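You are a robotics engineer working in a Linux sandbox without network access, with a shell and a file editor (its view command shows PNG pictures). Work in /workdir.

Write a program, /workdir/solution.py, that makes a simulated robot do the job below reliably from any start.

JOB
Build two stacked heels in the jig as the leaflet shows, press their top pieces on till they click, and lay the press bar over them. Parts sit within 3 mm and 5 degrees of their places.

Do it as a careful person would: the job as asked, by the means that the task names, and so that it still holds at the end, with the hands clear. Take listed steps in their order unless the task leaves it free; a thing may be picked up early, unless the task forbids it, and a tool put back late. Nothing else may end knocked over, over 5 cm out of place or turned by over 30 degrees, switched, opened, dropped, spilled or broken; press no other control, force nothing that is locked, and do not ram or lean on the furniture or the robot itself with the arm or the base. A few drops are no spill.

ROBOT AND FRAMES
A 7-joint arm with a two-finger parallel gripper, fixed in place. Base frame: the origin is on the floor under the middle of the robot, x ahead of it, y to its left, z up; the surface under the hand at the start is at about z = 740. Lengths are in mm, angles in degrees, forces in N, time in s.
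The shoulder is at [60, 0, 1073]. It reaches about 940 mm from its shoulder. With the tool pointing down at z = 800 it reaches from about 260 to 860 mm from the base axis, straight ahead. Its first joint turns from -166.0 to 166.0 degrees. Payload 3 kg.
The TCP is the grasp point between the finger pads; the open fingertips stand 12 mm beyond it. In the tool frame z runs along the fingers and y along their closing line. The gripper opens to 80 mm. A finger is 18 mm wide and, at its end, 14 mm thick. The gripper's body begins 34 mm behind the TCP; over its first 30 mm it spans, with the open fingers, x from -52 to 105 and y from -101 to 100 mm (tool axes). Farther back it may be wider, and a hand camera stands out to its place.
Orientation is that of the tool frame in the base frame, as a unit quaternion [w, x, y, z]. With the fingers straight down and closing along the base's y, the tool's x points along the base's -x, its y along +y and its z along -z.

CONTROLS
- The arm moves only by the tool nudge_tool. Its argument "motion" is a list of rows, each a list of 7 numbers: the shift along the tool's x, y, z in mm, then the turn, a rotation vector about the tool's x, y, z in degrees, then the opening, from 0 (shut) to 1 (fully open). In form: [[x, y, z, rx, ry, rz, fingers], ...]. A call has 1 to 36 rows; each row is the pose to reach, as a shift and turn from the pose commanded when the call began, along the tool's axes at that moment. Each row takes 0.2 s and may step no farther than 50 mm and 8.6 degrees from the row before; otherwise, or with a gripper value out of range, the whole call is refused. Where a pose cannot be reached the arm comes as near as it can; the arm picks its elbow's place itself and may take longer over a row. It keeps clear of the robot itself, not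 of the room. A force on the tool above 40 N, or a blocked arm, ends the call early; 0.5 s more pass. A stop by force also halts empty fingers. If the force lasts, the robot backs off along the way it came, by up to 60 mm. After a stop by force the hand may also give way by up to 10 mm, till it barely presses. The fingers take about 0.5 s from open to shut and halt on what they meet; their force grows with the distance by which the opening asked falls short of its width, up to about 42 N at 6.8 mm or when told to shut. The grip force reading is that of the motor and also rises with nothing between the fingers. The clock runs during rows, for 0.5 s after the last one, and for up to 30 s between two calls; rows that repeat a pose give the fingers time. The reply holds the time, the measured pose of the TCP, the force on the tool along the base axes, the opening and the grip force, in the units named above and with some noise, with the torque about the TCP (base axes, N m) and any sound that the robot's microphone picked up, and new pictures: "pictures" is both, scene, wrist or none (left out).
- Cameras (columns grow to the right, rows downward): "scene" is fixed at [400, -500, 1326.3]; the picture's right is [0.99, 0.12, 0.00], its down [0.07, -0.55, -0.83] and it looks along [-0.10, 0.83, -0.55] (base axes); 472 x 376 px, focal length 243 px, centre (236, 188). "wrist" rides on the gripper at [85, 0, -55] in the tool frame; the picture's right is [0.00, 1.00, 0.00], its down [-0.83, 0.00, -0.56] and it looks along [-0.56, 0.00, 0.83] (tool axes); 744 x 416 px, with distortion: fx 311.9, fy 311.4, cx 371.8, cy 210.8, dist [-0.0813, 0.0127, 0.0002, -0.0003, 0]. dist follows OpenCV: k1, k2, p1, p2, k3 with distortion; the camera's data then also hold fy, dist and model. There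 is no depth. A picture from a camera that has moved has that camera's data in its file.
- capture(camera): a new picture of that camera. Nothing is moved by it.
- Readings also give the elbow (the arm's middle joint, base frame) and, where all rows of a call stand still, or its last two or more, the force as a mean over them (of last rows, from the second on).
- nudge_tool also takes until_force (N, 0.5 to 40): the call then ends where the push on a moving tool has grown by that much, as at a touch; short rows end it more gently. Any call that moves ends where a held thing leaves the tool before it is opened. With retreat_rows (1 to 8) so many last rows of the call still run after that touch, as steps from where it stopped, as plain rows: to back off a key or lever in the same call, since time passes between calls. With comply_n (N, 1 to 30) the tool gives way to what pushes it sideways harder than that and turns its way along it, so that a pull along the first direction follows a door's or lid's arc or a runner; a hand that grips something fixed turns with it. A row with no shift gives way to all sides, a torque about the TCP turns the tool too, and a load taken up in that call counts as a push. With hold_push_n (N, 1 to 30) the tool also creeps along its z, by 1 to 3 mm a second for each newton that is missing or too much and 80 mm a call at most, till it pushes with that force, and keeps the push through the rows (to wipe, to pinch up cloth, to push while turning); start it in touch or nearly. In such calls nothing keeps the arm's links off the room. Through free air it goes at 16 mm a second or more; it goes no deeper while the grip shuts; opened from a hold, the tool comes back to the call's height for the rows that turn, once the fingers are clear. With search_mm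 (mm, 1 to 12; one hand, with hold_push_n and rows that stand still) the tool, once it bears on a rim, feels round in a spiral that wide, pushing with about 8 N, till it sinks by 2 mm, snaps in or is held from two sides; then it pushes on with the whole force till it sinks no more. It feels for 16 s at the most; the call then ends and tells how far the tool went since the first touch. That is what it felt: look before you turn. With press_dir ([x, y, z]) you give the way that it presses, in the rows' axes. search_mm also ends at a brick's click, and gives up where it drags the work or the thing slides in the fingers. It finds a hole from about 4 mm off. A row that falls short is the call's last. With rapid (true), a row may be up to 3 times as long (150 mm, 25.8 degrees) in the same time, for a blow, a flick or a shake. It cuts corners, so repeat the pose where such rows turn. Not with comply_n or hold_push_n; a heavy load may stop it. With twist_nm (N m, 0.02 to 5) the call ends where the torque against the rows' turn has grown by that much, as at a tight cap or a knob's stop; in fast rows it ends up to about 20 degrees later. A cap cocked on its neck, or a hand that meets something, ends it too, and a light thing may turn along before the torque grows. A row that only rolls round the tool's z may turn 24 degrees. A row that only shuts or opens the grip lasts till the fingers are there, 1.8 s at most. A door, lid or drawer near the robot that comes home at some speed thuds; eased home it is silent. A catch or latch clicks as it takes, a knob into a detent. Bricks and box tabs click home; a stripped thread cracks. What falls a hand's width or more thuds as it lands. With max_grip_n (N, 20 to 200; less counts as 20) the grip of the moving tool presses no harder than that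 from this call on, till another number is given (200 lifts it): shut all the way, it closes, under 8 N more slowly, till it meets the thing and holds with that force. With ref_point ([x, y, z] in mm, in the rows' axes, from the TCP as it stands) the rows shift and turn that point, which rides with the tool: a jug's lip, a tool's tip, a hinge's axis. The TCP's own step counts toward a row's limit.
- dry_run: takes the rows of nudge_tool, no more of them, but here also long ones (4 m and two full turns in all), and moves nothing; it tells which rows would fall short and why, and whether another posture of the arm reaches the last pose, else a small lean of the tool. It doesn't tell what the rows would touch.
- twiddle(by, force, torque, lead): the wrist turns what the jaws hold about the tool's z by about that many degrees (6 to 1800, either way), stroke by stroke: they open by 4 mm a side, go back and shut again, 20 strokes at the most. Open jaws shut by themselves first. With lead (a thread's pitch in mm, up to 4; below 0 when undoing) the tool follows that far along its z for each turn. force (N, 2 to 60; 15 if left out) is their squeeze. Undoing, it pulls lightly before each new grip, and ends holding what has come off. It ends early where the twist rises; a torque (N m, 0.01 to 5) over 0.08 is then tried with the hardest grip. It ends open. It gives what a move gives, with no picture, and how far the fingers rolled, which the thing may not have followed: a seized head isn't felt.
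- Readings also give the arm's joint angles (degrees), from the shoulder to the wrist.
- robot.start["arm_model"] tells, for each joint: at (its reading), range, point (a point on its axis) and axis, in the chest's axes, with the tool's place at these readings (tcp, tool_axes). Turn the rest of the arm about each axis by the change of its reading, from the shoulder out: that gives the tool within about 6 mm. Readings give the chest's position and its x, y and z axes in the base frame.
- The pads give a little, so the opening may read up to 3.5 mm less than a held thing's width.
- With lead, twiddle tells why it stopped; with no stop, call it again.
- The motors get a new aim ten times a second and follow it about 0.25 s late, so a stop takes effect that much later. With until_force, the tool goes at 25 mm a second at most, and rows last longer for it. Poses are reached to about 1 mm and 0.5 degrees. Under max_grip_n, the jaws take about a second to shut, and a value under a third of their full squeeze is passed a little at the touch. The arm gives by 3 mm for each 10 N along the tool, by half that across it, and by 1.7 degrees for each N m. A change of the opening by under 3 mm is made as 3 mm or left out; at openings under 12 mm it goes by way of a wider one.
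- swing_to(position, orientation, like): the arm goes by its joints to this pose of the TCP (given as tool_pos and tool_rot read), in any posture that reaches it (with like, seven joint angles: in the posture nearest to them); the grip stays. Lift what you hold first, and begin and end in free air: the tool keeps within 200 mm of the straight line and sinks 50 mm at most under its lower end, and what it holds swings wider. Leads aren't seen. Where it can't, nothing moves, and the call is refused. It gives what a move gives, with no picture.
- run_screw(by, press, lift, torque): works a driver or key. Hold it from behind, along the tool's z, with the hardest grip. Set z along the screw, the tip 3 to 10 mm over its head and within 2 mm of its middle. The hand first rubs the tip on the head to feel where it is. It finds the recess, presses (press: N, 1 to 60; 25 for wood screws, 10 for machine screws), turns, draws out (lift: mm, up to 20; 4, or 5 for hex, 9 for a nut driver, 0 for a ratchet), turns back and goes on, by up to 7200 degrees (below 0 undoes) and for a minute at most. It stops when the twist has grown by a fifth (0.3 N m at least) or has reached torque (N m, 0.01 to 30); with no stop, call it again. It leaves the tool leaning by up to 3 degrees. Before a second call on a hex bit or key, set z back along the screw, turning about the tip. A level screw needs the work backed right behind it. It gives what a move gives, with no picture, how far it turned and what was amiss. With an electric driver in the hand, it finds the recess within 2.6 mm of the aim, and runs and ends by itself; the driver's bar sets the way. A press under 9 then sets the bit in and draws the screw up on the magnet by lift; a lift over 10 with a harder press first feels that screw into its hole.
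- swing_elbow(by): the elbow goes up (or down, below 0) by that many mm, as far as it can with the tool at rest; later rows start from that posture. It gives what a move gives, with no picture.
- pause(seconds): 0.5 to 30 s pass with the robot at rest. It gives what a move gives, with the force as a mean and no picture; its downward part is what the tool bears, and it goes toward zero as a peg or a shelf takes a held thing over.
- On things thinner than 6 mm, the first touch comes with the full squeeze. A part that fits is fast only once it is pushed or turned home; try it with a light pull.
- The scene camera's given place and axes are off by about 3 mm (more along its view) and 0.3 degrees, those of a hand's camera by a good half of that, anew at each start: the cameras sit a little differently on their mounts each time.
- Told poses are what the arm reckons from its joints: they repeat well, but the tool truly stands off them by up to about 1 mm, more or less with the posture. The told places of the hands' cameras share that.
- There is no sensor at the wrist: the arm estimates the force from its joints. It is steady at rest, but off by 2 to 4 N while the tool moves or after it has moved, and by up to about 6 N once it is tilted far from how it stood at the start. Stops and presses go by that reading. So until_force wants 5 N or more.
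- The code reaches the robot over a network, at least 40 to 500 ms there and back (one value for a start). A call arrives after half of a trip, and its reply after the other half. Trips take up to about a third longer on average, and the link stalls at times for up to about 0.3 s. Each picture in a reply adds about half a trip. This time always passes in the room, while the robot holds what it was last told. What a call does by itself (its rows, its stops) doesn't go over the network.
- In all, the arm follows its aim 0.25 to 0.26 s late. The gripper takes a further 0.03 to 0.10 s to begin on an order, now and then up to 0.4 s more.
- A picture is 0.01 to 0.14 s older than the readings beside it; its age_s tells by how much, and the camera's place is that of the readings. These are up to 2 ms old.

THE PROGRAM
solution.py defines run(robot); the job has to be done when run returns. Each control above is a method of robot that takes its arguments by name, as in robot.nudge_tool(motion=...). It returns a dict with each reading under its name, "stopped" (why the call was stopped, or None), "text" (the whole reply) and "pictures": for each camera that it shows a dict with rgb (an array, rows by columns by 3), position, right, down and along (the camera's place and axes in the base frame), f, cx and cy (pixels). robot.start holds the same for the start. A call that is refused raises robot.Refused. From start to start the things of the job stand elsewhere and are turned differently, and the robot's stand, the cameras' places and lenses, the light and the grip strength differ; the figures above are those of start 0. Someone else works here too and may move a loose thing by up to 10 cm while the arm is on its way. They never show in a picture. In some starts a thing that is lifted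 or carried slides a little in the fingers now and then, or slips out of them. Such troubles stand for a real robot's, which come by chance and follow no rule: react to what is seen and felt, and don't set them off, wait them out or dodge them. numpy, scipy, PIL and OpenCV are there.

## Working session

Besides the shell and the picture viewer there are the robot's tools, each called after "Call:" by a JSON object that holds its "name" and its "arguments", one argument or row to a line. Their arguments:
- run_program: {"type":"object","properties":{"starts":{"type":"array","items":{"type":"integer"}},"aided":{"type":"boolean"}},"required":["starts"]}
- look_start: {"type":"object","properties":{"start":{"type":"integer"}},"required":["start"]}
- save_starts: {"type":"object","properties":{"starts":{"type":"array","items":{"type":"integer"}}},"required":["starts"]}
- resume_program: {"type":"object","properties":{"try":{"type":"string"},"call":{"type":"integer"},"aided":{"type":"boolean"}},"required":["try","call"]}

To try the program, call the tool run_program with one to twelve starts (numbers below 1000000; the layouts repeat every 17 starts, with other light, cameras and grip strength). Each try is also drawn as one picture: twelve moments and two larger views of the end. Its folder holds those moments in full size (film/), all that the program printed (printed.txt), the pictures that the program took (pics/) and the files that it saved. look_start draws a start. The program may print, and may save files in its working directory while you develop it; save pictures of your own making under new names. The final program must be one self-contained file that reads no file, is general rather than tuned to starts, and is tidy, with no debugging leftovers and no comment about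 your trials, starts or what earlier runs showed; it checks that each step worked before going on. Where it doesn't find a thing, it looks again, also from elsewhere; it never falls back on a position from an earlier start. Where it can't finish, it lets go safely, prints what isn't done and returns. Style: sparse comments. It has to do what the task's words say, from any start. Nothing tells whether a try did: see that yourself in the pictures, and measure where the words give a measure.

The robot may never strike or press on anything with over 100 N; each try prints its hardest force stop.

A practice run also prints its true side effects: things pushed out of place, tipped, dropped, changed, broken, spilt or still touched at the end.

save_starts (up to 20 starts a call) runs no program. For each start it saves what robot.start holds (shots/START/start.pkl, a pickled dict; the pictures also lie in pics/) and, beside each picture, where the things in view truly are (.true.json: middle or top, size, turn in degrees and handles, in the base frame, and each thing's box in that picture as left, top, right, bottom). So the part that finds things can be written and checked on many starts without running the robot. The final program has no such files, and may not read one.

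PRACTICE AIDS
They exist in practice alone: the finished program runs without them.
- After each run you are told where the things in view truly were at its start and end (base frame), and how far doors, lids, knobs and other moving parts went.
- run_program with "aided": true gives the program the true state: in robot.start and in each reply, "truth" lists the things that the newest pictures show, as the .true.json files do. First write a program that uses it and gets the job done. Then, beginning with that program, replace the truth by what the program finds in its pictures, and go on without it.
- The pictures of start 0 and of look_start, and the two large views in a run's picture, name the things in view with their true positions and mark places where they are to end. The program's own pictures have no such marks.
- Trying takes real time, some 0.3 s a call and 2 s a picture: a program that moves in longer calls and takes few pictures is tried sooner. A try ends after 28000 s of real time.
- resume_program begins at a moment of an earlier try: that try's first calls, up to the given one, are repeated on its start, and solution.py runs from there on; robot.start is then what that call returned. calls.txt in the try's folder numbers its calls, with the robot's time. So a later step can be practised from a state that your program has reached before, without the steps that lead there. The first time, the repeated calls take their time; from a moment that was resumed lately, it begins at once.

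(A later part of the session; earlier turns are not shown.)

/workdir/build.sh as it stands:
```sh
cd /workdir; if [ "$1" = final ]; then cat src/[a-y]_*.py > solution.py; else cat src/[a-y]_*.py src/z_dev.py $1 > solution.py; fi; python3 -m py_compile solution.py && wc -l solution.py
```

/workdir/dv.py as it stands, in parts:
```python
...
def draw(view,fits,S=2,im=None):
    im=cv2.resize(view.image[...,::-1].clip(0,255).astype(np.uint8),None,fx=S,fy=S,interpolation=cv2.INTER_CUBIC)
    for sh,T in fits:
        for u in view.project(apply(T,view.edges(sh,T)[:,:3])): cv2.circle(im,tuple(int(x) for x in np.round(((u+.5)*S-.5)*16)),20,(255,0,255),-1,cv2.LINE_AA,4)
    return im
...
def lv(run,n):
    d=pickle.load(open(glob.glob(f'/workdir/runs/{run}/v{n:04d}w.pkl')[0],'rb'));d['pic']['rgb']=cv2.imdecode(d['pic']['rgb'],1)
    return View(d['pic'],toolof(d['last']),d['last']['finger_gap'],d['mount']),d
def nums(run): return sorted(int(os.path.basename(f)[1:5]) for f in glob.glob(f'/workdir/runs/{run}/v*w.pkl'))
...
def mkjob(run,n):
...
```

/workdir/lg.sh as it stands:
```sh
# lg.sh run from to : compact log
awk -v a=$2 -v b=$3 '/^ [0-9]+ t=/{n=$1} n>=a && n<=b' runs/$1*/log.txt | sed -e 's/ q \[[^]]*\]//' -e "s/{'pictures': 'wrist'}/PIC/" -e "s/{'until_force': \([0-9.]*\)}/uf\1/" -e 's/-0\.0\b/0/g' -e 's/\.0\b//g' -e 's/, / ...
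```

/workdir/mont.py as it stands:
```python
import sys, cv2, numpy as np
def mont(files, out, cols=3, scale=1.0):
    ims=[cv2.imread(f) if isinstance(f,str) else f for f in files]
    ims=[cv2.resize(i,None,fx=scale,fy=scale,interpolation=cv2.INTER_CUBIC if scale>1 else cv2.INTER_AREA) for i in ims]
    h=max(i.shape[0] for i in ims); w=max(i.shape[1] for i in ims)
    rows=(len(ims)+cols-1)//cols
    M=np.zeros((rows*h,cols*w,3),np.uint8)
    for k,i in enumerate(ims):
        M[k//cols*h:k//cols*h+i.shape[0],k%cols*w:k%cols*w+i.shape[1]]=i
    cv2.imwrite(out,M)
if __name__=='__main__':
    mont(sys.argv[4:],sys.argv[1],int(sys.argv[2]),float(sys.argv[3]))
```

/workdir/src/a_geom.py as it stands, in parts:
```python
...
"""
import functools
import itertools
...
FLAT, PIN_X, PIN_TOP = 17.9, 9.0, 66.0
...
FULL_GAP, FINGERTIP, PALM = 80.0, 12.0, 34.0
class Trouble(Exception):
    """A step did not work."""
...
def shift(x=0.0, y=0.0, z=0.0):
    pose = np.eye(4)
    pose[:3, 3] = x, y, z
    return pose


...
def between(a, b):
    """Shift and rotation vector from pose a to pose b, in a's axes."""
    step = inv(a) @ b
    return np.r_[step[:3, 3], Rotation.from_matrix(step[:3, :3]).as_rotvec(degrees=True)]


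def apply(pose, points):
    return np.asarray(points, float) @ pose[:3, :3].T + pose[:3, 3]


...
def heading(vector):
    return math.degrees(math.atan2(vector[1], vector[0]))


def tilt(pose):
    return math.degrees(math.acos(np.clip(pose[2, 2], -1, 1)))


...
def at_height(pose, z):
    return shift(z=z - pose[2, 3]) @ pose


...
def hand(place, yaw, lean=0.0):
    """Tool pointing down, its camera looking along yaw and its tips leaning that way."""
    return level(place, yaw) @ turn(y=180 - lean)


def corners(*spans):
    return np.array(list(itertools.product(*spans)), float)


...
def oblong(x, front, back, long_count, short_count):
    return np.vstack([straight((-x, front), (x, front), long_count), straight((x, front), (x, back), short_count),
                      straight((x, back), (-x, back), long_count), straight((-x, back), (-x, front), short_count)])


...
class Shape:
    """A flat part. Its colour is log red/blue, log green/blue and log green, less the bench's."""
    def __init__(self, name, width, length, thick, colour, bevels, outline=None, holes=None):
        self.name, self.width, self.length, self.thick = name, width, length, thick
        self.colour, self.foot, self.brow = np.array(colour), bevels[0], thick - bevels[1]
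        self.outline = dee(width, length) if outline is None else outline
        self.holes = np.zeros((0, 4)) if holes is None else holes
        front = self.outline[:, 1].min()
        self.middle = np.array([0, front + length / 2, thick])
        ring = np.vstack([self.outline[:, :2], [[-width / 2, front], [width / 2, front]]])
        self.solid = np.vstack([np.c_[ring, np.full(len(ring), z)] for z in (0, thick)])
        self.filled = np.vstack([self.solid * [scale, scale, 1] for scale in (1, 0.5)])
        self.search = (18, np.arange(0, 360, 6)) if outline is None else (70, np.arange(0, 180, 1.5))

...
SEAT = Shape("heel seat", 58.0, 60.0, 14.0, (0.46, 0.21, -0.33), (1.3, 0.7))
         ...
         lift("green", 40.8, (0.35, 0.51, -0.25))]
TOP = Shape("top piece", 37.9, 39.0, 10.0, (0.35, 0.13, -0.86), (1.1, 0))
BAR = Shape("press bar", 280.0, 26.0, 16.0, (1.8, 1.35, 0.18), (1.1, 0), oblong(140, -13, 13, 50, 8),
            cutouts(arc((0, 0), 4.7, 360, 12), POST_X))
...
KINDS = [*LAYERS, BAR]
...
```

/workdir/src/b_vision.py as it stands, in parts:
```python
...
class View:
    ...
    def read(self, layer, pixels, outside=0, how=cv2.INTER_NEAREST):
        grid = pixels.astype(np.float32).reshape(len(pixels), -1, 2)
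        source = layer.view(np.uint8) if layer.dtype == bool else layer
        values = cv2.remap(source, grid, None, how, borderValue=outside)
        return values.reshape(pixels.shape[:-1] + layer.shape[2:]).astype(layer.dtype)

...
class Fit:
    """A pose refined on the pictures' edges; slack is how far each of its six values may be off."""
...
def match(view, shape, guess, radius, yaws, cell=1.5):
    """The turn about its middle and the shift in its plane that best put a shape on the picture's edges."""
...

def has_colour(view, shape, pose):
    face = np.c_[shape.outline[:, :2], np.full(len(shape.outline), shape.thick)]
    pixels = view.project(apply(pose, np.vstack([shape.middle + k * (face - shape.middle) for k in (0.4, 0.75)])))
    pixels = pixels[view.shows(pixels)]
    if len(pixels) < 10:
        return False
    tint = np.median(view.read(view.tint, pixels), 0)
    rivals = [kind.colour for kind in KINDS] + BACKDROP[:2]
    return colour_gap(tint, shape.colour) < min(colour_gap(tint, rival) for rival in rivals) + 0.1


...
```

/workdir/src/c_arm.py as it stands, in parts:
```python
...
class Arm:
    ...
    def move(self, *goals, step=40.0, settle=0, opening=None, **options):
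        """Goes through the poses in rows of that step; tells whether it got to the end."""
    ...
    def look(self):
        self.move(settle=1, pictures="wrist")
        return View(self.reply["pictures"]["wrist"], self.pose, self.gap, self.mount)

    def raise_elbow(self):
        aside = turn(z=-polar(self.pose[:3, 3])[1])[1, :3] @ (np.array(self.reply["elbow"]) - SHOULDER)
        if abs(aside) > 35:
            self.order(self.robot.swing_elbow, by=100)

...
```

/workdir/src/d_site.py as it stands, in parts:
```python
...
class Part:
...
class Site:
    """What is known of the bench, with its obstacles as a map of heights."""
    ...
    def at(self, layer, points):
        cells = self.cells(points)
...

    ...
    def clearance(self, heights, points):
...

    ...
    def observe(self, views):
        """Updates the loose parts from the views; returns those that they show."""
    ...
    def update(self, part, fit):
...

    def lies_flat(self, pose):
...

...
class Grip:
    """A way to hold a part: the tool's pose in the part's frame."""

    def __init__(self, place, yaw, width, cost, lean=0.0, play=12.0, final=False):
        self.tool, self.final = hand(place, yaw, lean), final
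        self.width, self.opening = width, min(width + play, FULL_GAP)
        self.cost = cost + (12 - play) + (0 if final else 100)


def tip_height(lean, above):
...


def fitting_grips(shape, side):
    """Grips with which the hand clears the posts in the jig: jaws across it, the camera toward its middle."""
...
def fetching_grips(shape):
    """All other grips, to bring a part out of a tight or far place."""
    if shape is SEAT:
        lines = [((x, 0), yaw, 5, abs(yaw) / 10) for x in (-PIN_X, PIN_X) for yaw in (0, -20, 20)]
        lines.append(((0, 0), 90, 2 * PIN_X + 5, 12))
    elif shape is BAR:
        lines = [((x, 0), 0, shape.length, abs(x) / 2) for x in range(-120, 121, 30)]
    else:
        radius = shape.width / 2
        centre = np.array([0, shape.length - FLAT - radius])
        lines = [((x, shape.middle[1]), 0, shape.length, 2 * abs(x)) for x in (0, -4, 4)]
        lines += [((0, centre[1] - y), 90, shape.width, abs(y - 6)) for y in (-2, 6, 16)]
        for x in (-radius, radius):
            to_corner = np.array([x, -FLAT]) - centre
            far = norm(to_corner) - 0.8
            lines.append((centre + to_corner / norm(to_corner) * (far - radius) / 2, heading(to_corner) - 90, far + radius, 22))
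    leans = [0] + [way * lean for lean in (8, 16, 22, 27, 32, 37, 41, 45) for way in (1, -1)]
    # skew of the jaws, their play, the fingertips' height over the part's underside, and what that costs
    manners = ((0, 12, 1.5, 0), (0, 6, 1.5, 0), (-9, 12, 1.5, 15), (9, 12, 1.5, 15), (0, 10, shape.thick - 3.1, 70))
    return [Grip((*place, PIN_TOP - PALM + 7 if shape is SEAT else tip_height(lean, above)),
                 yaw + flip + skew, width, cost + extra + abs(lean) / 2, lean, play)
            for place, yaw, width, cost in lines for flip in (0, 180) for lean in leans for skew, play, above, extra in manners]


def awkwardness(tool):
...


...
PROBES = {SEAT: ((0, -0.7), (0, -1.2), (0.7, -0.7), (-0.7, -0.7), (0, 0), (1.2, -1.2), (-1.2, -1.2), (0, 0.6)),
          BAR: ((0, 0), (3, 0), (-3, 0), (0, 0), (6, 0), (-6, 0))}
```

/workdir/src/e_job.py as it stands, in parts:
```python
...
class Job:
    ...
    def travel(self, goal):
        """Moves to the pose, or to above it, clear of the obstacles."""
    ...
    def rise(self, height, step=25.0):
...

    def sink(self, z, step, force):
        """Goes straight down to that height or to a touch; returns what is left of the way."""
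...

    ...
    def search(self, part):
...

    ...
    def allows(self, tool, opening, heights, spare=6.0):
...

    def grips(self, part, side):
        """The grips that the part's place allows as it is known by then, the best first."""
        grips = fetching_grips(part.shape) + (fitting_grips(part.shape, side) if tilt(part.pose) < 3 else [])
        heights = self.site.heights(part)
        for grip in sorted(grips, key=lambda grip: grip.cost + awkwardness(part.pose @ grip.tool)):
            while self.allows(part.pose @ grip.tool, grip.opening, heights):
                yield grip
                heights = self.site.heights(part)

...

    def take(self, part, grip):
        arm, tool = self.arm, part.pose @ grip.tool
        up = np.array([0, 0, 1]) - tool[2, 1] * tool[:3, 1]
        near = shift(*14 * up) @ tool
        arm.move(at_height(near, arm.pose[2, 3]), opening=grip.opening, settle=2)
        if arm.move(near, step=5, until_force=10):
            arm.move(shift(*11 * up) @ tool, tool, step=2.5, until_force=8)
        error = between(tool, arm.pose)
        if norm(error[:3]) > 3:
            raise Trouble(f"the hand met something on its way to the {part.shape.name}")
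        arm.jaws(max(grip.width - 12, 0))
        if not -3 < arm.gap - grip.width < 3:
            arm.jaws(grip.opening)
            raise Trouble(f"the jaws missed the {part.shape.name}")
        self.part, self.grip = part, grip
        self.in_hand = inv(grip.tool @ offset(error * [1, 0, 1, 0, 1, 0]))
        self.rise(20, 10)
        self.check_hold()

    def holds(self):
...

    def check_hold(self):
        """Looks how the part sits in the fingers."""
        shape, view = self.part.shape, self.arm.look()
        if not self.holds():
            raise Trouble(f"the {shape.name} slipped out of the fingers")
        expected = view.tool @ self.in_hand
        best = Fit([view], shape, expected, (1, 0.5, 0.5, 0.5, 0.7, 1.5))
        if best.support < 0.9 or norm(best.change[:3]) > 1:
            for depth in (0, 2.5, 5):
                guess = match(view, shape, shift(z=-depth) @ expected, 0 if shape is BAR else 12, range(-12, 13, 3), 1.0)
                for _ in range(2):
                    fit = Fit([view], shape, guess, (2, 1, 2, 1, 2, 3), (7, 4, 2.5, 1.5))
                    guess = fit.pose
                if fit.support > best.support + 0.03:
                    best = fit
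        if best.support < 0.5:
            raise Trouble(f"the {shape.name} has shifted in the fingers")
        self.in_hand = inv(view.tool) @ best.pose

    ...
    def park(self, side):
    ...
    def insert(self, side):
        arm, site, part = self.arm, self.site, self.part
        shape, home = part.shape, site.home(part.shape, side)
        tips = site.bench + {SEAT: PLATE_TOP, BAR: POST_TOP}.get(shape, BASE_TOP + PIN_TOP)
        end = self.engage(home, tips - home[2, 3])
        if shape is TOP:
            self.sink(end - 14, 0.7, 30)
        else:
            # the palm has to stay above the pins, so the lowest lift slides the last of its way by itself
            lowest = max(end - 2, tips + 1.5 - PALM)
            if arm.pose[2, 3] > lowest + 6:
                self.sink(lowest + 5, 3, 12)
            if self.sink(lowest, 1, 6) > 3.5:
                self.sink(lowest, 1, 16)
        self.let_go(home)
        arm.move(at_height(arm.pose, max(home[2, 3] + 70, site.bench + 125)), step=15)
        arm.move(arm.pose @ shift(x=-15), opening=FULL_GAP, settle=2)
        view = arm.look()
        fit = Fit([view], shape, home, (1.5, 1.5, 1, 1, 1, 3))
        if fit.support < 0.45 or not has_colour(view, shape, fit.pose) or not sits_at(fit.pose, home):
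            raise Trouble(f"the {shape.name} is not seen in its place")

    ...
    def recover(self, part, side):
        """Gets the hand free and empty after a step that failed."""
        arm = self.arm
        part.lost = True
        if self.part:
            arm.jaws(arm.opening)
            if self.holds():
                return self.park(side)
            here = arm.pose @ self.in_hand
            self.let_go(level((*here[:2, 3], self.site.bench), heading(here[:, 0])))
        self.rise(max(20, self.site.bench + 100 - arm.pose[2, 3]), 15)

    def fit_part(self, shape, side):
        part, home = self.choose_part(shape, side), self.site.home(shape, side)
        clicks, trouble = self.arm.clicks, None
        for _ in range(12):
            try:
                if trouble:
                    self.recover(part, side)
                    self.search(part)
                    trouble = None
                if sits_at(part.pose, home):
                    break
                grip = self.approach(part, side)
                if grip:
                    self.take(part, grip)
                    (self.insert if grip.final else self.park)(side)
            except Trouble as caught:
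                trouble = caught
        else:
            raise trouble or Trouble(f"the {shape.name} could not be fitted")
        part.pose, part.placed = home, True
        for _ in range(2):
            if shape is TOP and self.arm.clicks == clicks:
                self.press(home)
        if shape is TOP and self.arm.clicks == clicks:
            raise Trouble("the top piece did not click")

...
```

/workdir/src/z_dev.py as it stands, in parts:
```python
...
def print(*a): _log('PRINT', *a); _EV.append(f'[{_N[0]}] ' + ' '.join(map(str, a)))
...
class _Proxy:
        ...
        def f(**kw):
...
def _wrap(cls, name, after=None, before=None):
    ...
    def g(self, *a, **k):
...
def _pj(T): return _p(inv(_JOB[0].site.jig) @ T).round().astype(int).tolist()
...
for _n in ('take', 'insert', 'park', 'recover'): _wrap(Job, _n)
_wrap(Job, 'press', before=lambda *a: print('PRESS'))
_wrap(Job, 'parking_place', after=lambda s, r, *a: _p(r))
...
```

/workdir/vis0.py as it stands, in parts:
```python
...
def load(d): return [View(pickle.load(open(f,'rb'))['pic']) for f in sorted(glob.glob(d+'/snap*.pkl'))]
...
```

View /workdir/m1.png

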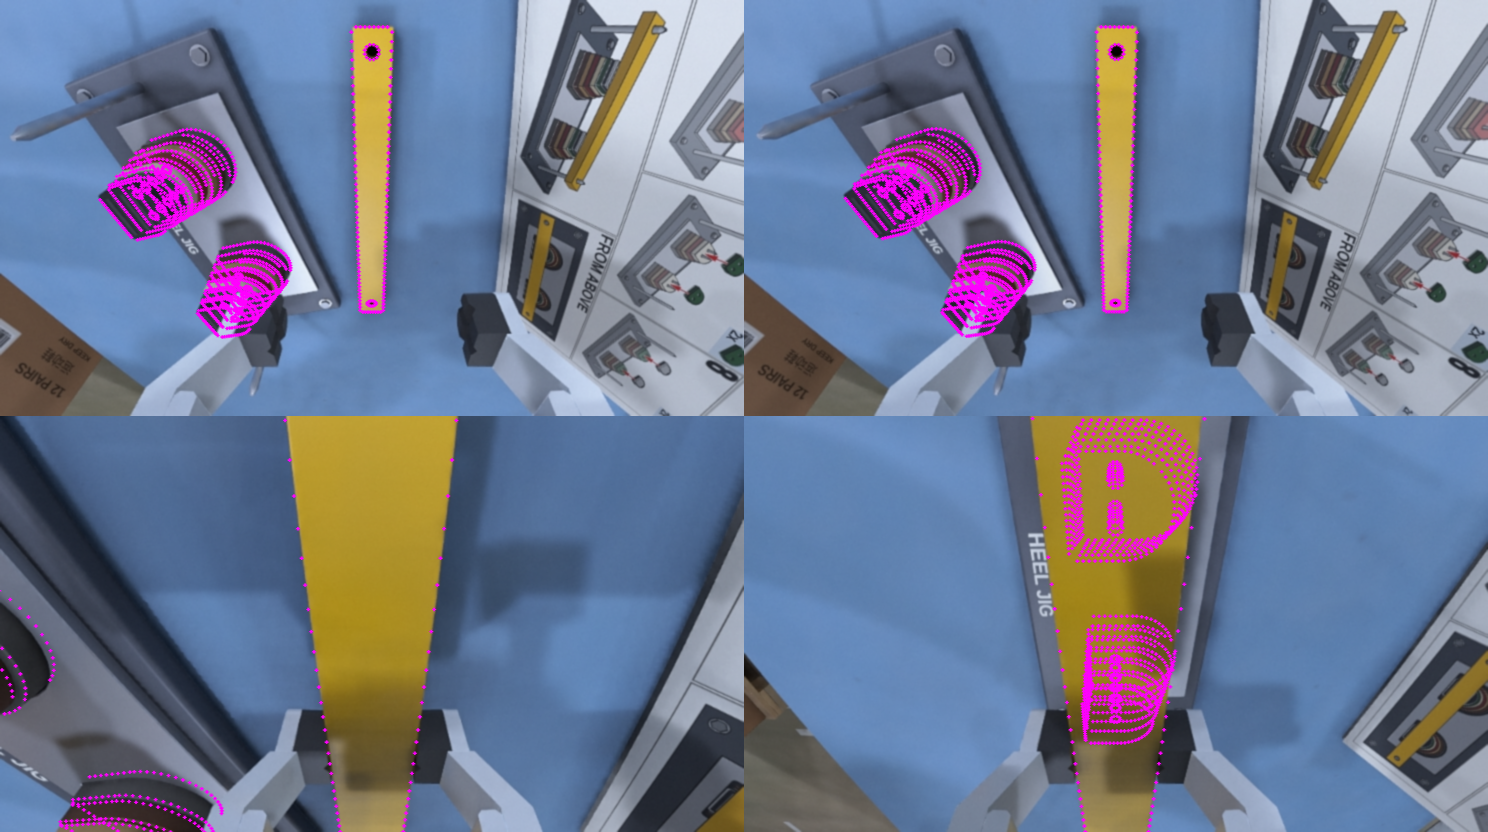

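```bash
cd /workdir && sh lg.sh 016_start8 378 730 | grep -E "truth|APPROACH|PARKING|PRINT (tr|sl|st)" | cut -c1-150 | uniq | head -70; sh lg.sh 016_start8 455 468 | cut -c1-170
```

```text
APPROACH = ('press bar' ([ 683.82 -170.42 740.86 -89.83 0. ]) ('cost' 187 'w' 26 ([-30. 0. 24.9]) 0 'lean' 0)) (3.7s)
 truth press bar 280 [19.55 97.64 27.14] yaw 0.1 tilt 0 [759 776]
PARKING_PLACE = [ 723.26 -170.05 740.86 -104.64 0. ] (0.1s)
PRINT trouble: the press bar is not where it was
APPROACH = ('press bar' ([ 726.11 -158.64 740.86 -104.94 0. ]) ('cost' 0 'w' 26 ([ 0. 0. 14.]) 0 'lean' 0)) (5.3s)
 truth press bar 280 [ 19.5 136.64 27.14] yaw -14.9 tilt 0 [760 777]
 truth press bar 280 [ 11.67 -0.37 133.14] yaw 0.1 tilt 0 [865 882]
 truth press bar 280 [ 11.67 -0.37 130.14] yaw 0.1 tilt 0 [863 880]
 truth press bar 280 [ 14.67 -0.37 130.14] yaw 0.1 tilt 0 [863 880]
 truth press bar 280 [ 8.67 0.63 130.14] yaw 0.1 tilt 0 [863 880]
 truth press bar 280 [ 11.67 -0.37 130.14] yaw 0.1 tilt 0 [863 880]
PRINT slide pres [0 0 -3 0 0 0]
 truth press bar 280 [ 18.67 -0.36 103.14] yaw 0.1 tilt 9 [815 873]
PRINT trouble: the press bar is not seen in its place
PRINT stray [20 0 96 0 9]
APPROACH = ('press bar' ([ 584.93 -170.6 836.53 -90.01 8.47]) ('cost' 100 'w' 26 ([ 0. 0. 13.5]) 0 'lean' 0)) (4.8s)
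 truth press bar 280 [ 18.67 -0.36 123.14] yaw 0.1 tilt 9 [835 892]
PARKING_PLACE = [ 445.06 -170.69 740.86 -89.97 0. ] (0.1s)
APPROACH = ('press bar' ([ 445.43 -159.26 740.85 -89.88 0. ]) ('cost' 0 'w' 26 ([ 0. 0. 14.]) 0 'lean' 0)) (2.6s)
 truth press bar 280 [ 18.85 -140.36 26.14] yaw 0.1 tilt 0 [759 776]
 truth press bar 280 [ 10.67 0.63 132.14] yaw 0.1 tilt 0 [864 882]
 truth press bar 280 [ 10.67 0.63 131.14] yaw 0.1 tilt 0 [863 880]
 truth press bar 280 [ 13.67 0.63 130.14] yaw 0.1 tilt 0 [863 880]
 truth press bar 280 [ 7.67 -0.37 131.14] yaw 0.1 tilt 0 [863 880]
 truth press bar 280 [ 10.67 0.63 130.14] yaw 0.1 tilt 0 [863 879]
 truth press bar 280 [ 17.67 -0.36 128.14] yaw 0.1 tilt 1 [859 879]
PRINT trouble: the press bar does not go in
PARKING_PLACE = [ 445.85 -144.39 740.86 -89.99 0. ] (0.1s)
APPROACH = ('press bar' ([ 445.76 -145.09 740.85 -90. 0. ]) ('cost' 0 'w' 26 ([ 0. 0. 14.]) 0 'lean' 0)) (4.4s)
 truth press bar 280 [ 4.84 -139.38 26.14] yaw 0.1 tilt 0 [759 775]
 truth press bar 280 [ 10.67 0.63 132.14] yaw 0.1 tilt 1 [865 882]
 truth press bar 280 [ 10.67 0.63 131.14] yaw 0.1 tilt 0 [863 880]
PRINT slide pres [0 0 -3 0 0 0]
 truth press bar 280 [ 13.67 -0.37 130.14] yaw 0.1 tilt 0 [863 879]
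 truth press bar 280 [ 7.67 0.63 130.14] yaw 0.1 tilt 0 [863 880]
 truth press bar 280 [ 10.67 -0.37 131.14] yaw 0.1 tilt 0 [863 880]
 truth press bar 280 [ 16.67 -0.36 128.14] yaw 0.1 tilt 1 [858 880]
PRINT trouble: the press bar does not go in
PARKING_PLACE = [ 445.56 -143.91 740.86 -90.35 0. ] (0.1s)
APPROACH = ('press bar' ([ 444.72 -144.56 740.85 -90.39 0. ]) ('cost' 0 'w' 26 ([ 0. 0. 14.]) 0 'lean' 0)) (4.3s)
 truth press bar 280 [ 3.85 -140.38 27.14] yaw 0.1 tilt 0 [760 776]
 truth press bar 280 [ 10.67 0.63 133.14] yaw 0.1 tilt 1 [865 883]
 truth press bar 280 [ 9.67 0.63 131.14] yaw 0.1 tilt 0 [864 880]
 truth press bar 280 [ 12.67 -0.37 131.14] yaw 0.1 tilt 0 [863 880]
 truth press bar 280 [ 6.67 0.62 130.14] yaw 0.1 tilt 0 [863 879]
 truth press bar 280 [ 10.67 0.63 131.14] yaw 0.1 tilt 0 [863 880]
 truth press bar 280 [ 16.67 0.64 130.14] yaw 0.1 tilt 0 [863 880]
PRINT trouble: the press bar does not go in
PARKING_PLACE = [ 445. -144.53 740.86 -90.06 0. ] (0.1s)
APPROACH = ('press bar' ([ 445.19 -143.62 740.85 -90.03 0. ]) ('cost' 0 'w' 26 ([ 0. 0. 14.]) 0 'lean' 0)) (4.9s)
 truth press bar 280 [ 3.85 -140.38 27.14] yaw 0.1 tilt 0 [760 776]
PRINT slide pres [0 0 -2 0 0 0]
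 truth press bar 280 [ 10.67 -0.37 133.14] yaw 0.1 tilt 0 [866 883]
 truth press bar 280 [ 10.67 -0.37 130.14] yaw 0.1 tilt 0 [863 880]
 truth press bar 280 [ 13.67 0.63 130.14] yaw 0.1 tilt 0 [862 879]
 truth press bar 280 [ 7.67 -0.37 131.14] yaw 0.1 tilt 0 [863 880]
 truth press bar 280 [ 10.67 0.63 130.14] yaw 0.1 tilt 0 [863 879]
 truth press bar 280 [ 17.67 -0.36 129.14] yaw 0.1 tilt 1 [860 879]
PRINT trouble: the press bar does not go in
PARKING_PLACE = [ 445.28 -144.44 740.86 -90.06 0. ] (0.1s)
APPROACH = ('press bar' ([ 445.14 -144.76 740.85 -89.99 0. ]) ('cost' 0 'w' 26 ([ 0. 0. 14.]) 0 'lean' 0)) (4.5s)
 truth press bar 280 [ 4.85 -140.38 26.14] yaw 0.1 tilt 0 [759 776]
PRINT slide pres [0 0 -2 0 0 0]
 truth press bar 280 [ 11.67 -0.37 134.14] yaw 0.1 tilt 0 [867 884]
 truth press bar 280 [ 10.67 0.63 130.14] yaw 0.1 tilt 0 [863 880]
 truth press bar 280 [ 13.67 -0.37 130.14] yaw 0.1 tilt 0 [863 879]
 truth press bar 280 [ 7.67 0.63 131.14] yaw 0.1 tilt 0 [863 880]
 truth press bar 280 [ 11.67 0.63 130.14] yaw 0.1 tilt 0 [863 880]
 truth press bar 280 [ 18.67 -0.36 103.14] yaw 0.1 tilt 9 [815 873]
PRINT trouble: the press bar is not seen in its place
 455 6x[65.6 -0.3 -126 0.3 -0.5 0 0.8] -> [445 -105.5 925.3] F [1.1 -0.1 -0.1] g 59.8 
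 456 1x[0 0 0 0 0 0 0.8] PIC -> [444.8 -105.3 925.3] F [1 0.3 -0.3] g 59.8 
APPROACH = ('press bar' ([ 445.43 -159.26 740.85 -89.88 0. ]) ('cost' 0 'w' 26 ([ 0. 0. 14.]) 0 'lean' 0)) (2.6s)
 457 4x[-54 0.6 0.1 -0.2 0.1 -0.1 0.5] -> [445.2 -159.6 925.3] F [1.7 -0.7 -1.4] g 37.8 
 458 32x[0.3 -0.7 156.5 0.3 0 0 0.5] uf10 -> [445.3 -159.2 768.6] F [1 -0.8 0] g 37.8 
 459 7x[0 0.1 13.8 0.2 0.1 0 0.5] uf8 -> [445.7 -160 755.4] F [1.7 -0.5 0] g 37.8 
 460 4x[0 0 0 0 0 0 0.2] -> [445.6 -160 755.6] F [1.4 -0.4 0.4] g 25.9 
 461 3x[0.1 -0.1 -20 0 0 0 0.2] -> [444.8 -158.9 775.1] F [1.9 0.7 -4.2] g 25.9 
 462 1x[0 0 0 0 0 0 0.2] PIC -> [444.9 -159 775] F [1.8 0.6 -4] g 25.9 
 truth press bar 280 [ 18.85 -140.36 26.14] yaw 0.1 tilt 0 [759 776]
 fit check_hold press bar chg [ 0.02 0. -0.77 -0. -0.48 -0.04] sup 0.96 seen 0.20
 463 11x[7.1 139.9 -106.9 -0.3 0.5 0.4 0.2] -> [586.6 -151.1 880.8] F [0.6 0 -3.5] g 25.9 
 464 1x[0 0 0 0 0 0 0.2] PIC -> [586.4 -151 880.7] F [0.7 -0.1 -3.6] g 25.9 
 truth press bar 280 [ 10.67 0.63 132.14] yaw 0.1 tilt 0 [864 882]
 fit check_hold press bar chg [-0. -0.38 -0.33 0.09 0.06 -0.1 ] sup 1.00 seen 0.19
 465 4x[-0.3 -0.6 11.2 0.2 0 0.1 0.2] uf8 -> [585.3 -151.4 869.9] F [0.4 -0.3 -2.8] g 25.9 
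 466 12x[-0.1 0 11.4 0 0 0 0.2] uf8 -> [585.4 -151.6 867.2] F [0.3 -0.3 -2] g 25.9 row 7: TOUCH
PRINT blocked pres
 467 3x[0.1 0 -12 0 0 0 0.2] -> [585.7 -151.2 879.6] F [0.4 -0.5 -4] g 25.9 
 468 1x[0 0 0 0 0 0 0.2] PIC -> [585.7 -151.2 879.4] F [0.4 -0.4 -4.1] g 25.9 
 truth press bar 280 [ 10.67 0.63 131.14] yaw 0.1 tilt 0 [863 880]
 fit check_hold press bar chg [ 0. 0.32 -0.28 -0.07 -0.04 -0.03] sup 0.96 seen 0.20
```

```bash
cd /workdir && sh lg.sh 016_start10 429 445 | cut -c1-150 | grep -vE "^ [0-9]+ [0-9]+x.*(uf|\] ->)" ; cat > t4.py <<'E'
from dv import *
ims=[]
for run,n in (('016_start10',431),('016_start10',433),('016_start10',437),('016_start9',391),('016_start8',364),('016_start5',343)):
    v,d=lv(run,n); im=draw(v,[(TOP,v.tool@d['held'][1])],2)[380:832,500:1000]; ims.append(im)
mont(ims,'m1.png',3,1)
E
python3 t4.py
```

```text
 431 1x[0 0 0 0 0 0 0.3] PIC -> [683.2 134.5 774.5] F [-1.3 -0.2 -0.6] g 37.4 
 truth top piece 38 [339.21 -55.18 24.3 ] yaw 73.9 tilt 0 [760 770]
 fit check_hold top piece chg [-0.27 -0.6 -0.22 0.05 0.29 -0.35] sup 0.95 seen 0.59
 433 1x[0 0 0 0 0 0 0.3] PIC -> [526 375 846] F [2.6 0.6 1.8] g 38.5 
 truth top piece 38 [58.55 2.41 96.3 ] yaw -0.1 tilt 0 [832 842]
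 fit check_hold top piece chg [ 0.01 0.22 0.23 -0.06 -0.02 -0.05] sup 0.76 seen 0.61
 fit check_hold top piece chg [ 1.97 0.37 -1.5 0.08 -1.24 -0.77] sup 0.83 seen 0.63
 fit check_hold top piece chg [-1.13 -1.03 0.65 -0.17 -2.12 -0.51] sup 0.70 seen 0.61
 fit check_hold top piece chg [ 1.75 0.29 -1.45 -0.01 -1.97 0.27] sup 0.81 seen 0.64
 fit check_hold top piece chg [-0.3 -1.24 0.06 0.56 -1.79 -0.81] sup 0.77 seen 0.69
PRINT slide top [4 1 -3 0 -4 1]
PRINT blocked top 
 437 1x[0 0 0 0 0 0 0.3] PIC -> [523.7 376.1 844.2] F [0.5 -0.1 2.1] g 38.9 
 truth top piece 38 [55.02 1.71 94.3 ] yaw -1.1 tilt 4 [828 841]
 fit check_hold top piece chg [ 0.14 0.14 -0.05 -0.06 -0.21 0.01] sup 0.81 seen 0.63
 fit check_hold top piece chg [-2.11 0.88 2.01 0.12 2.77 -2.09] sup 0.80 seen 0.61
 fit check_hold top piece chg [-1.27 -0.14 0.95 -0.28 0.78 -1.29] sup 0.98 seen 0.61
 fit check_hold top piece chg [-0.05 0.03 0.11 0.52 -1.07 -0.07] sup 0.64 seen 0.70
 fit check_hold top piece chg [-0.06 -0.02 0.03 0.29 -0.09 0.32] sup 0.62 seen 0.68
 fit check_hold top piece chg [-0.62 -0.14 0.43 -0.33 -0.17 0.05] sup 0.62 seen 0.69
PRINT slide top [-3 0 3 0 4 0]
PRINT blocked top 
 441 1x[0 0 0 0 0 0 0.3] PIC -> [524.8 374.1 842.3] F [1.1 -1 -0.3] g 38.5 
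 truth top piece 38 [61.38 1. 89.3 ] yaw -1.1 tilt 2 [824 835]
 fit check_hold top piece chg [-0.5 0.05 -0.04 0.07 0.19 -0.39] sup 0.52 seen 0.61
 fit check_hold top piece chg [ 0.1 0.76 0.28 -0.57 1.95 -0.08] sup 0.61 seen 0.61
 fit check_hold top piece chg [ 1.28 0.7 -1.22 0.11 -0.5 0.1 ] sup 0.66 seen 0.63
 fit check_hold top piece chg [ 1.8 0.53 -1.3 -0.12 -0.7 0.24] sup 0.70 seen 0.63
 fit check_hold top piece chg [-1.63 0.08 1.6 -0.33 1.56 -0.68] sup 0.74 seen 0.63
 fit check_hold top piece chg [-1.03 -0.24 0.72 -0.23 0.56 -0.45] sup 0.83 seen 0.64
PRINT slide top [1 0 -3 -1 2 -1]
```

View /workdir/m1.png

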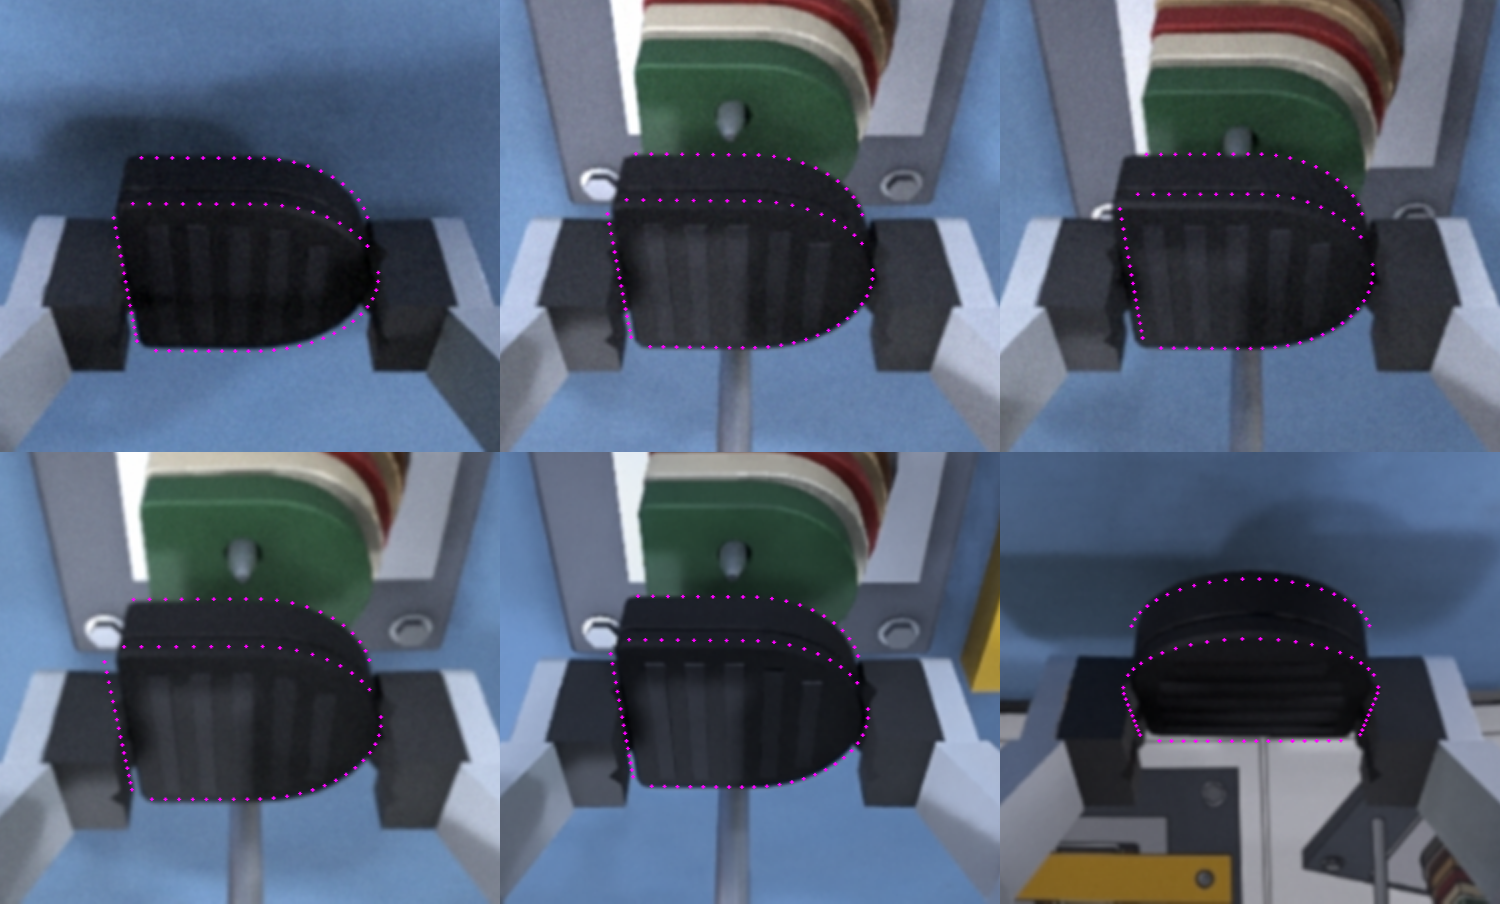

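```bash
cd /workdir && cat > t5.py <<'E'
from dv import *
D=[];B=[]
for r in sorted(glob.glob('runs/01[3-6]*')):
    run=os.path.basename(r); first=True
    for n in nums(run):
        d=pickle.load(open(f'{r}/v{n:04d}w.pkl','rb'))
        if d['held'] and d['held'][0]=='top piece':
            if first and abs(d['held'][1][0,0])>.98: v,d=lv(run,n); D.append((v,v.tool@d['held'][1])); v,d2=lv(run,prev); B.append((v,[T for nm,T,pl in d['parts'] if nm=='top piece' and norm(T[:2,3]-D[-1][1][:2,3])<10][0]))
            first=False
        else: first=True
        prev=n
print(len(D))
for w,l,th,bv in [(37.9,39,10,(1.1,0)),(37.9,39,10,(1.1,.4)),(37.9,39,10,(1.1,.8)),(37.9,39,10,(1.5,.4)),(37.9,39,10,(.7,.4)),(37.4,38.6,10,(1.1,0)),(37.4,38.6,10,(.7,0)),(37.4,38.6,10,(.7,.4)),(37,38.4,10,(.5,0)),(38.3,39.4,10,(1.4,.7))]:
    S=Shape('t',w,l,th,TOP.colour,bv)
    F=[Fit([v],S,T,(1,.5,.5,.5,.7,1.5)) for v,T in D]
    G=[Fit([v],S,Fit([v],S,T,(2,1,2,1,2,3),(7,4,2.5,1.5)).pose,(2,1,2,1,2,3),(7,4,2.5,1.5)) for v,T in D]
    H=[Fit([v],S,T) for v,T in B]
    dd=np.array([between(inv(v.tool)@T,inv(v.tool)@g.pose)*[np.sign((inv(v.tool)@T)[0,0]),1,1,1,np.sign((inv(v.tool)@T)[0,0]),1] for g,(v,T) in zip(G,D)])
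    print(w,l,th,bv,'sup',np.mean([f.support for f in F]).round(2),np.min([f.support for f in F]).round(2),'free',np.mean([f.support for f in G]).round(2),dd.mean(0).round(1),dd.std(0).round(1),'bench',np.mean([f.support for f in H]).round(2))
E
python3 t5.py
```

```text
26
37.9 39 10 (1.1, 0) sup 0.93 0.55 free 0.96 [ 1.3 -0.7  0.6 -0.  -0.7  0.1] [1.4 0.3 1.1 0.2 1.2 0.3] bench 0.93
37.9 39 10 (1.1, 0.4) sup 0.73 0.59 free 0.9 [ 2.5 -0.8  1.8 -0.  -1.  -0. ] [0.5 0.2 0.4 0.2 0.6 0.5] bench 0.91
37.9 39 10 (1.1, 0.8) sup 0.63 0.41 free 0.9 [ 3.2 -0.8  2.6 -0.  -1.1  0.1] [1.6 0.4 1.2 0.2 1.2 0.5] bench 0.85
37.9 39 10 (1.5, 0.4) sup 0.63 0.51 free 0.89 [ 3.4 -0.8  2.3 -0.  -1.2  0.1] [1.3 0.3 1.  0.2 1.1 0.5] bench 0.88
37.9 39 10 (0.7, 0.4) sup 0.94 0.52 free 0.95 [ 1.2 -0.6  1.  -0.  -0.7  0. ] [1.2 0.3 1.  0.2 1.1 0.3] bench 0.93
37.4 38.6 10 (1.1, 0) sup 0.94 0.61 free 0.96 [ 1.8 -0.4  1.  -0.  -0.4  0.1] [1.4 0.3 1.1 0.2 1.2 0.4] bench 0.9
37.4 38.6 10 (0.7, 0) sup 0.93 0.57 free 0.97 [ 0.1 -0.2 -0.1 -0.1  0.3  0.1] [1.6 0.3 1.3 0.2 1.4 0.4] bench 0.92
37.4 38.6 10 (0.7, 0.4) sup 0.94 0.6 free 0.95 [ 1.6 -0.4  1.3 -0.  -0.3  0. ] [1.2 0.3 1.  0.2 1.1 0.4] bench 0.84
37 38.4 10 (0.5, 0) sup 0.89 0.61 free 0.98 [-0.2 -0.  -0.3 -0.1  0.8  0.1] [1.7 0.4 1.4 0.2 1.5 0.4] bench 0.8
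38.3 39.4 10 (1.4, 0.7) sup 0.63 0.41 free 0.85 [ 3.  -1.1  2.3  0.  -1.2  0.1] [1.9 0.4 1.4 0.2 1.5 0.6] bench 0.84
```

```bash
cd /workdir && cat > x2.py <<'E'

def run(robot):
    import glob
    j = Job(_Proxy(robot)); arm = j.arm
    d = _pk.load(open(sorted(glob.glob('/workdir/runs/016_start0/v036*w.pkl'))[0], 'rb'))
    arm.mount = d['mount']; site = j.site = Site(d['jig'])
    BY = {k.name: k for k in KINDS}
    for nm, T, pl in d['parts']:
        p = Part(BY[nm]); p.pose = T; p.range = 200; p.placed = pl; site.parts.append(p)
    bar = [p for p in site.parts if p.shape is BAR][0]
    print('bar', _pj(bar.pose))
    for F in (8, 14):
        arm.opening = 0
        top = apply(bar.pose, (0, 0, 16 + 12))
        tool = hand(top, heading(site.jig[:, 0]) + 90)
        j.travel(shift(z=25) @ tool)
        j.sink(top[2] - 3, 2, 5)
        away = site.jig[:3, 1] * 25
        arm.move(shift(*away) @ arm.pose, step=3, hold_push_n=F)
        print('F', arm.reply['contact_force'], arm.pose[2, 3] - top[2])
        j.rise(30)
        j.search(bar)
        print('bar', _pj(bar.pose))
    _bi.print(' '.join(_EV))
E
sh build.sh x2.py
```

```text
1249 solution.py
```

Call:
{"name": "resume_program", "arguments": {
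  "try": "016_start0",
  "call": 352
}}

```text
start 0: the program ran to its end; ended at 712 s after 20 calls; force stops 0; side effects: none; picture: runs/017_start0/film.png
truly, at the start (base frame, mm): heel seat middle [352.0, 509.0, 773.0], turned -132.0 degrees; heel lift middle [134.0, 492.0, 744.0], turned -42.0 degrees; heel lift middle [403.0, 721.0, 744.0], turned -55.0 degrees; heel lift middle [407.0, 576.0, 744.0], turned 34.0 degrees; heel lift middle [155.0, 633.0, 744.0], turned -61.0 degrees; heel lift middle [258.0, 558.0, 744.0], turned -90.0 degrees; heel seat middle [705.0, 274.0, 773.0], turned 99.0 degrees; heel lift middle [421.0, 366.0, 744.0], turned -64.0 degrees; heel lift middle [855.0, 70.0, 744.0], turned 0.0 degrees; heel lift middle [850.0, 319.0, 744.0], turned 22.0 degrees; heel lift middle [817.0, 201.0, 744.0], turned 118.0 degrees; heel lift middle [627.0, 87.0, 744.0], turned -19.0 degrees; press bar middle [613.0, 481.0, 748.0], turned -44.0 degrees; top piece middle [226.0, 446.0, 745.0], turned -127.0 degrees; top piece middle [549.0, 258.0, 745.0], turned -175.0 degrees
truly, at the end (base frame, mm): heel seat middle [523.0, 464.0, 785.0], turned -45.0 degrees; heel lift middle [521.0, 463.0, 770.0], turned -45.0 degrees; heel lift middle [521.0, 462.0, 779.0], turned -45.0 degrees; heel lift middle [520.0, 460.0, 788.0], turned -45.0 degrees; heel lift middle [517.0, 459.0, 797.0], turned -45.0 degrees; heel lift middle [517.0, 458.0, 806.0], turned -45.0 degrees; heel seat middle [605.0, 381.0, 785.0], turned -45.0 degrees; heel lift middle [604.0, 380.0, 770.0], turned -46.0 degrees; heel lift middle [603.0, 378.0, 779.0], turned -45.0 degrees; heel lift middle [601.0, 377.0, 788.0], turned -45.0 degrees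; heel lift middle [600.0, 376.0, 797.0], turned -45.0 degrees; heel lift middle [599.0, 375.0, 806.0], turned -45.0 degrees; press bar middle [646.0, 513.0, 748.0], turned -42.0 degrees; top piece middle [515.0, 456.0, 817.0], turned -45.0 degrees; top piece middle [598.0, 374.0, 817.0], turned -45.0 degrees; leaflet middle [810.0, 635.0, 873.0], turned -55.0 degrees
[0] bar [-6, 88, 0, 1, 0] [3] F [-1.0, -2.2, 5.8] -0.3566648647662305 [10] bar [-7, 109, 0, 6, 0] [13] F [-1.2, -1.4, 13.7] -0.057921363556602046 [20] bar [-6, 133, 0, 3, 0]
```

```bash
cd /workdir && cat > ed.py <<'E'
def rep(f,*pairs):
    p='/workdir/src/'+f; s=open(p).read()
    for a,b in zip(pairs[::2],pairs[1::2]):
        assert s.count(a)==1,(s.count(a),a)
        s=s.replace(a,b)
    open(p,'w').write(s)
def span(f,a,b,new):
    p='/workdir/src/'+f; s=open(p).read()
    assert s.count(a)==1,(s.count(a),a)
    i=s.index(a); k=s.index(b,i+len(a)) if b else len(s)
    open(p,'w').write(s[:i]+new+s[k:])
E
python3 - <<'E'
from ed import *
rep('a_geom.py','TOP = Shape("top piece", 37.9, 39.0, 10.0, (0.35, 0.13, -0.86), (1.1, 0))','TOP = Shape("top piece", 37.5, 38.7, 10.0, (0.35, 0.13, -0.86), (0.75, 0))',
 'oblong(140, -13, 13, 50, 8)','oblong(140, -13, 13, 28, 10)','(70, np.arange(0, 180, 1.5))','(100, np.arange(0, 180, 1.5))')
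rep('b_vision.py','''def has_colour(view, shape, pose):
''','''def has_colour(view, shape, pose):
    if shape is BAR:  # it glares, and nothing else has its outline
        return True
''')
rep('d_site.py','''    """A way to hold a part: the tool's pose in the part's frame."""''','''    """The tool's pose in a part's frame. With no width, the shut fingertips rest on the part to draw it along."""''',
'''for x in range(-120, 121, 30)]''','''for x in range(-90, 91, 30)]''',
'''    return [Grip((*place, PIN_TOP - PALM + 7 if shape is SEAT else tip_height(lean, above)),
                 yaw + flip + skew, width, cost + extra + abs(lean) / 2, lean, play)
            for place, yaw, width, cost in lines for flip in (0, 180) for lean in leans for skew, play, above, extra in manners]
''','''    grips = [Grip((*place, PIN_TOP - PALM + 7 if shape is SEAT else tip_height(lean, above)),
                  yaw + flip + skew, width, cost + extra + abs(lean) / 2, lean, play)
             for place, yaw, width, cost in lines for flip in (0, 180) for lean in leans for skew, play, above, extra in manners]
    for yaw, lean in itertools.product(range(0, 360, 15), leans):
        touch = hand(shape.middle + [0, 16 * (shape is SEAT), 0], yaw, lean) @ shift(9 * np.sign(-lean), 0, -FINGERTIP)
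        grips.append(Grip(touch[:3, 3], yaw, 0, 40 + abs(lean) / 2, lean, 0))
    return grips
''',
'BAR: ((0, 0), (3, 0), (-3, 0), (0, 0), (6, 0), (-6, 0))}','BAR: ((0, 0), (3, 0), (-3, 0))}')
span('e_job.py','    def grips(self, part, side):','    def take(','''    def suits(self, part, grip, heights):
        return (self.allows(part.pose @ grip.tool, grip.opening, heights)
                and (grip.width > 0 or self.drawing_way(part, grip, heights) is not None))

    def grips(self, part, side):
        """The grips that the part's place allows as it is known by then, the best first."""
        grips = fetching_grips(part.shape) + (fitting_grips(part.shape, side) if tilt(part.pose) < 3 else [])
        heights = self.site.heights(part)
        for grip in sorted(grips, key=lambda grip: grip.cost + awkwardness(part.pose @ grip.tool)):
            while self.suits(part, grip, heights):
                yield grip
                heights = self.site.heights(part)

    def approach(self, part, side):
        """Hovers over the part till a fresh look confirms a grip."""
        arm, site, shape = self.arm, self.site, part.shape
        for grip in itertools.islice(self.grips(part, side), 6):
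            arm.opening, planned = max(grip.opening, 60), part.pose
            tool = planned @ grip.tool
            self.travel(shift(z=170) @ tool @ shift(x=65) if shape is BAR else shift(z=75) @ tool)
            arm.raise_elbow()
            view = arm.look()
            site.observe([view])
            fit = max((Fit([view], shape, pose) for pose in (planned, part.pose)), key=lambda fit: fit.support * fit.seen)
            if fit.support < 0.5 or (fit.support < 0.8 and not has_colour(view, shape, fit.pose)):
                raise Trouble(f"the {shape.name} is not where it was")
            site.update(part, fit)
            change = between(planned, part.pose)
            if norm(change[:3]) > 12 or norm(change[3:]) > 8:
                return None
            if self.suits(part, grip, site.heights(part)):
                return grip
        raise Trouble(f"the hand cannot get at the {shape.name}")

    def drawing_way(self, part, grip, heights):
        """A short shift over bare bench that brings the part to where the jaws get round it."""
        site, shape = self.site, part.shape
        easy = [other for other in fetching_grips(shape) if other.cost <= 104]
        steps = sorted(corners(range(-120, 121, 15), range(-120, 121, 15)), key=norm)
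        for step in steps[1:] if site.lies_flat(part.pose) else ():
            poses = [shift(*share * step) @ part.pose for share in np.linspace(1, 0.15, 7)]
            if (all(site.clearance(heights, apply(pose, shape.filled)) > -1 for pose in poses)
                    and site.at(site.free, apply(poses[0], shape.filled)).all()
                    and all(any(self.allows(pose @ other.tool, other.opening, heights) for other in easy) for pose in poses[:3])
                    and all(self.allows(pose @ grip.tool, 0, heights) for pose in poses)):
                return shift(*step)
        return None

    def draw(self, part, grip):
        arm, tool = self.arm, part.pose @ grip.tool
        way = self.drawing_way(part, grip, self.site.heights(part))
        arm.move(at_height(tool, arm.pose[2, 3]), opening=0, settle=3)
        self.sink(tool[2, 3] + 8, 5, 10)
        if abs(self.sink(tool[2, 3] - 5, 1.5, 5)) > 3.5:
            raise Trouble(f"the fingertips missed the {part.shape.name}")
        down = [float(value) for value in -tool[2, :3]]
        arm.move(way @ arm.pose, step=max(3, norm(way[:3, 3]) / 34), hold_push_n=11, press_dir=down)
        part.pose = way @ part.pose
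        self.rise(60)
        self.search(part)

''')
span('e_job.py','        if best.support < 0.9 or norm(best.change[:3]) > 1:','        if best.support < 0.5:','''        if best.support < 0.85 or norm(best.change[:3]) > 1:
            fits = [best]
            for depth in (0, 2.5, 5, 10):
                guess = match(view, shape, shift(z=-depth) @ expected, 0 if shape is BAR else 14, range(-12, 13, 3), 1.0)
                fits.append(Fit([view], shape, guess, (2, 1, 0.1, 0.3, 0.3, 3)))
                fits.append(Fit([view], shape, fits[-1].pose, (3, 1, 3, 1, 3, 3), (7, 7, 4, 2.5, 1.5)))
            # a shift along the line of sight hardly shows, so the smaller slide is preferred
            best = max(fits, key=lambda fit: fit.support - 0.03 * min(norm(between(expected, fit.pose)[:3]), 7))
''')
rep('e_job.py','''            if self.sink(lowest, 1, 6) > 3.5:
                self.sink(lowest, 1, 16)
''','''            if self.sink(lowest, 1, 6) > 3.5 and self.sink(lowest, 1, 14) > 5 and self.holds():
                raise Trouble(f"the {shape.name} does not go down")
''',
'''            if self.holds():
                return self.park(side)
''','''            if self.holds():
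                self.travel(shift(z=15) @ arm.pose)
                with contextlib.suppress(Trouble):
                    self.check_hold()
                return self.park(side)
''',
'''                if grip:
                    self.take(part, grip)
''','''                if grip and not grip.width:
                    self.draw(part, grip)
                elif grip:
                    self.take(part, grip)
''')
rep('a_geom.py','import functools','import contextlib\nimport functools')
rep('z_dev.py',"_wrap(Job, 'press',","_wrap(Job, 'draw', before=lambda *a: print('DRAW'))\n_wrap(Job, 'press',")
E
sh build.sh; cat > t3.py <<'E'
from t2 import *
j=mkjob('016_start0',354)
for p in j.site.parts:
    if not p.placed:
        t=time.time(); g=next(j.grips(p,0)); print(g.cost,g.width,g.tool[:3,3],heading(g.tool[:,1]),180-tilt(g.tool),time.time()-t, apply(inv(j.site.jig),(j.drawing_way(p,g,j.site.heights(p))@p.pose)[:3,3]))
for g in fetching_grips(TOP)[-17:]: print(180-tilt(g.tool), apply(g.tool,corners((-9,9),(0,),(12,))).round(1).tolist())
E
python3 t3.py
```

```text
1265 solution.py
152.0 0 [-0.  0. 28.] 90.0 0.0 0.1493065357208252 [  4.08 119.42  -0.01]
0.0 [[8.7, -0.9, 10.0], [-8.7, 3.8, 10.0]]
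8.0 [[17.2, -3.2, 12.5], [0.0, 1.5, 10.0]]
8.0 [[0.0, 1.5, 10.0], [-17.2, 6.1, 12.5]]
16.0 [[16.7, -3.0, 15.0], [0.0, 1.5, 10.0]]
16.0 [[0.0, 1.5, 10.0], [-16.7, 5.9, 15.0]]
22.0 [[16.1, -2.9, 16.7], [0.0, 1.5, 10.0]]
21.99999999999997 [[0.0, 1.5, 10.0], [-16.1, 5.8, 16.7]]
27.0 [[15.5, -2.7, 18.2], [0.0, 1.5, 10.0]]
27.0 [[0.0, 1.5, 10.0], [-15.5, 5.6, 18.2]]
32.0 [[14.7, -2.5, 19.5], [0.0, 1.5, 10.0]]
32.0 [[0.0, 1.5, 10.0], [-14.7, 5.4, 19.5]]
37.0 [[13.9, -2.3, 20.8], [0.0, 1.5, 10.0]]
37.0 [[0.0, 1.5, 10.0], [-13.9, 5.2, 20.8]]
41.0 [[13.1, -2.1, 21.8], [0.0, 1.5, 10.0]]
41.0 [[0.0, 1.5, 10.0], [-13.1, 5.0, 21.8]]
45.0 [[12.3, -1.8, 22.7], [0.0, 1.5, 10.0]]
44.99999999999997 [[0.0, 1.5, 10.0], [-12.3, 4.7, 22.7]]
```

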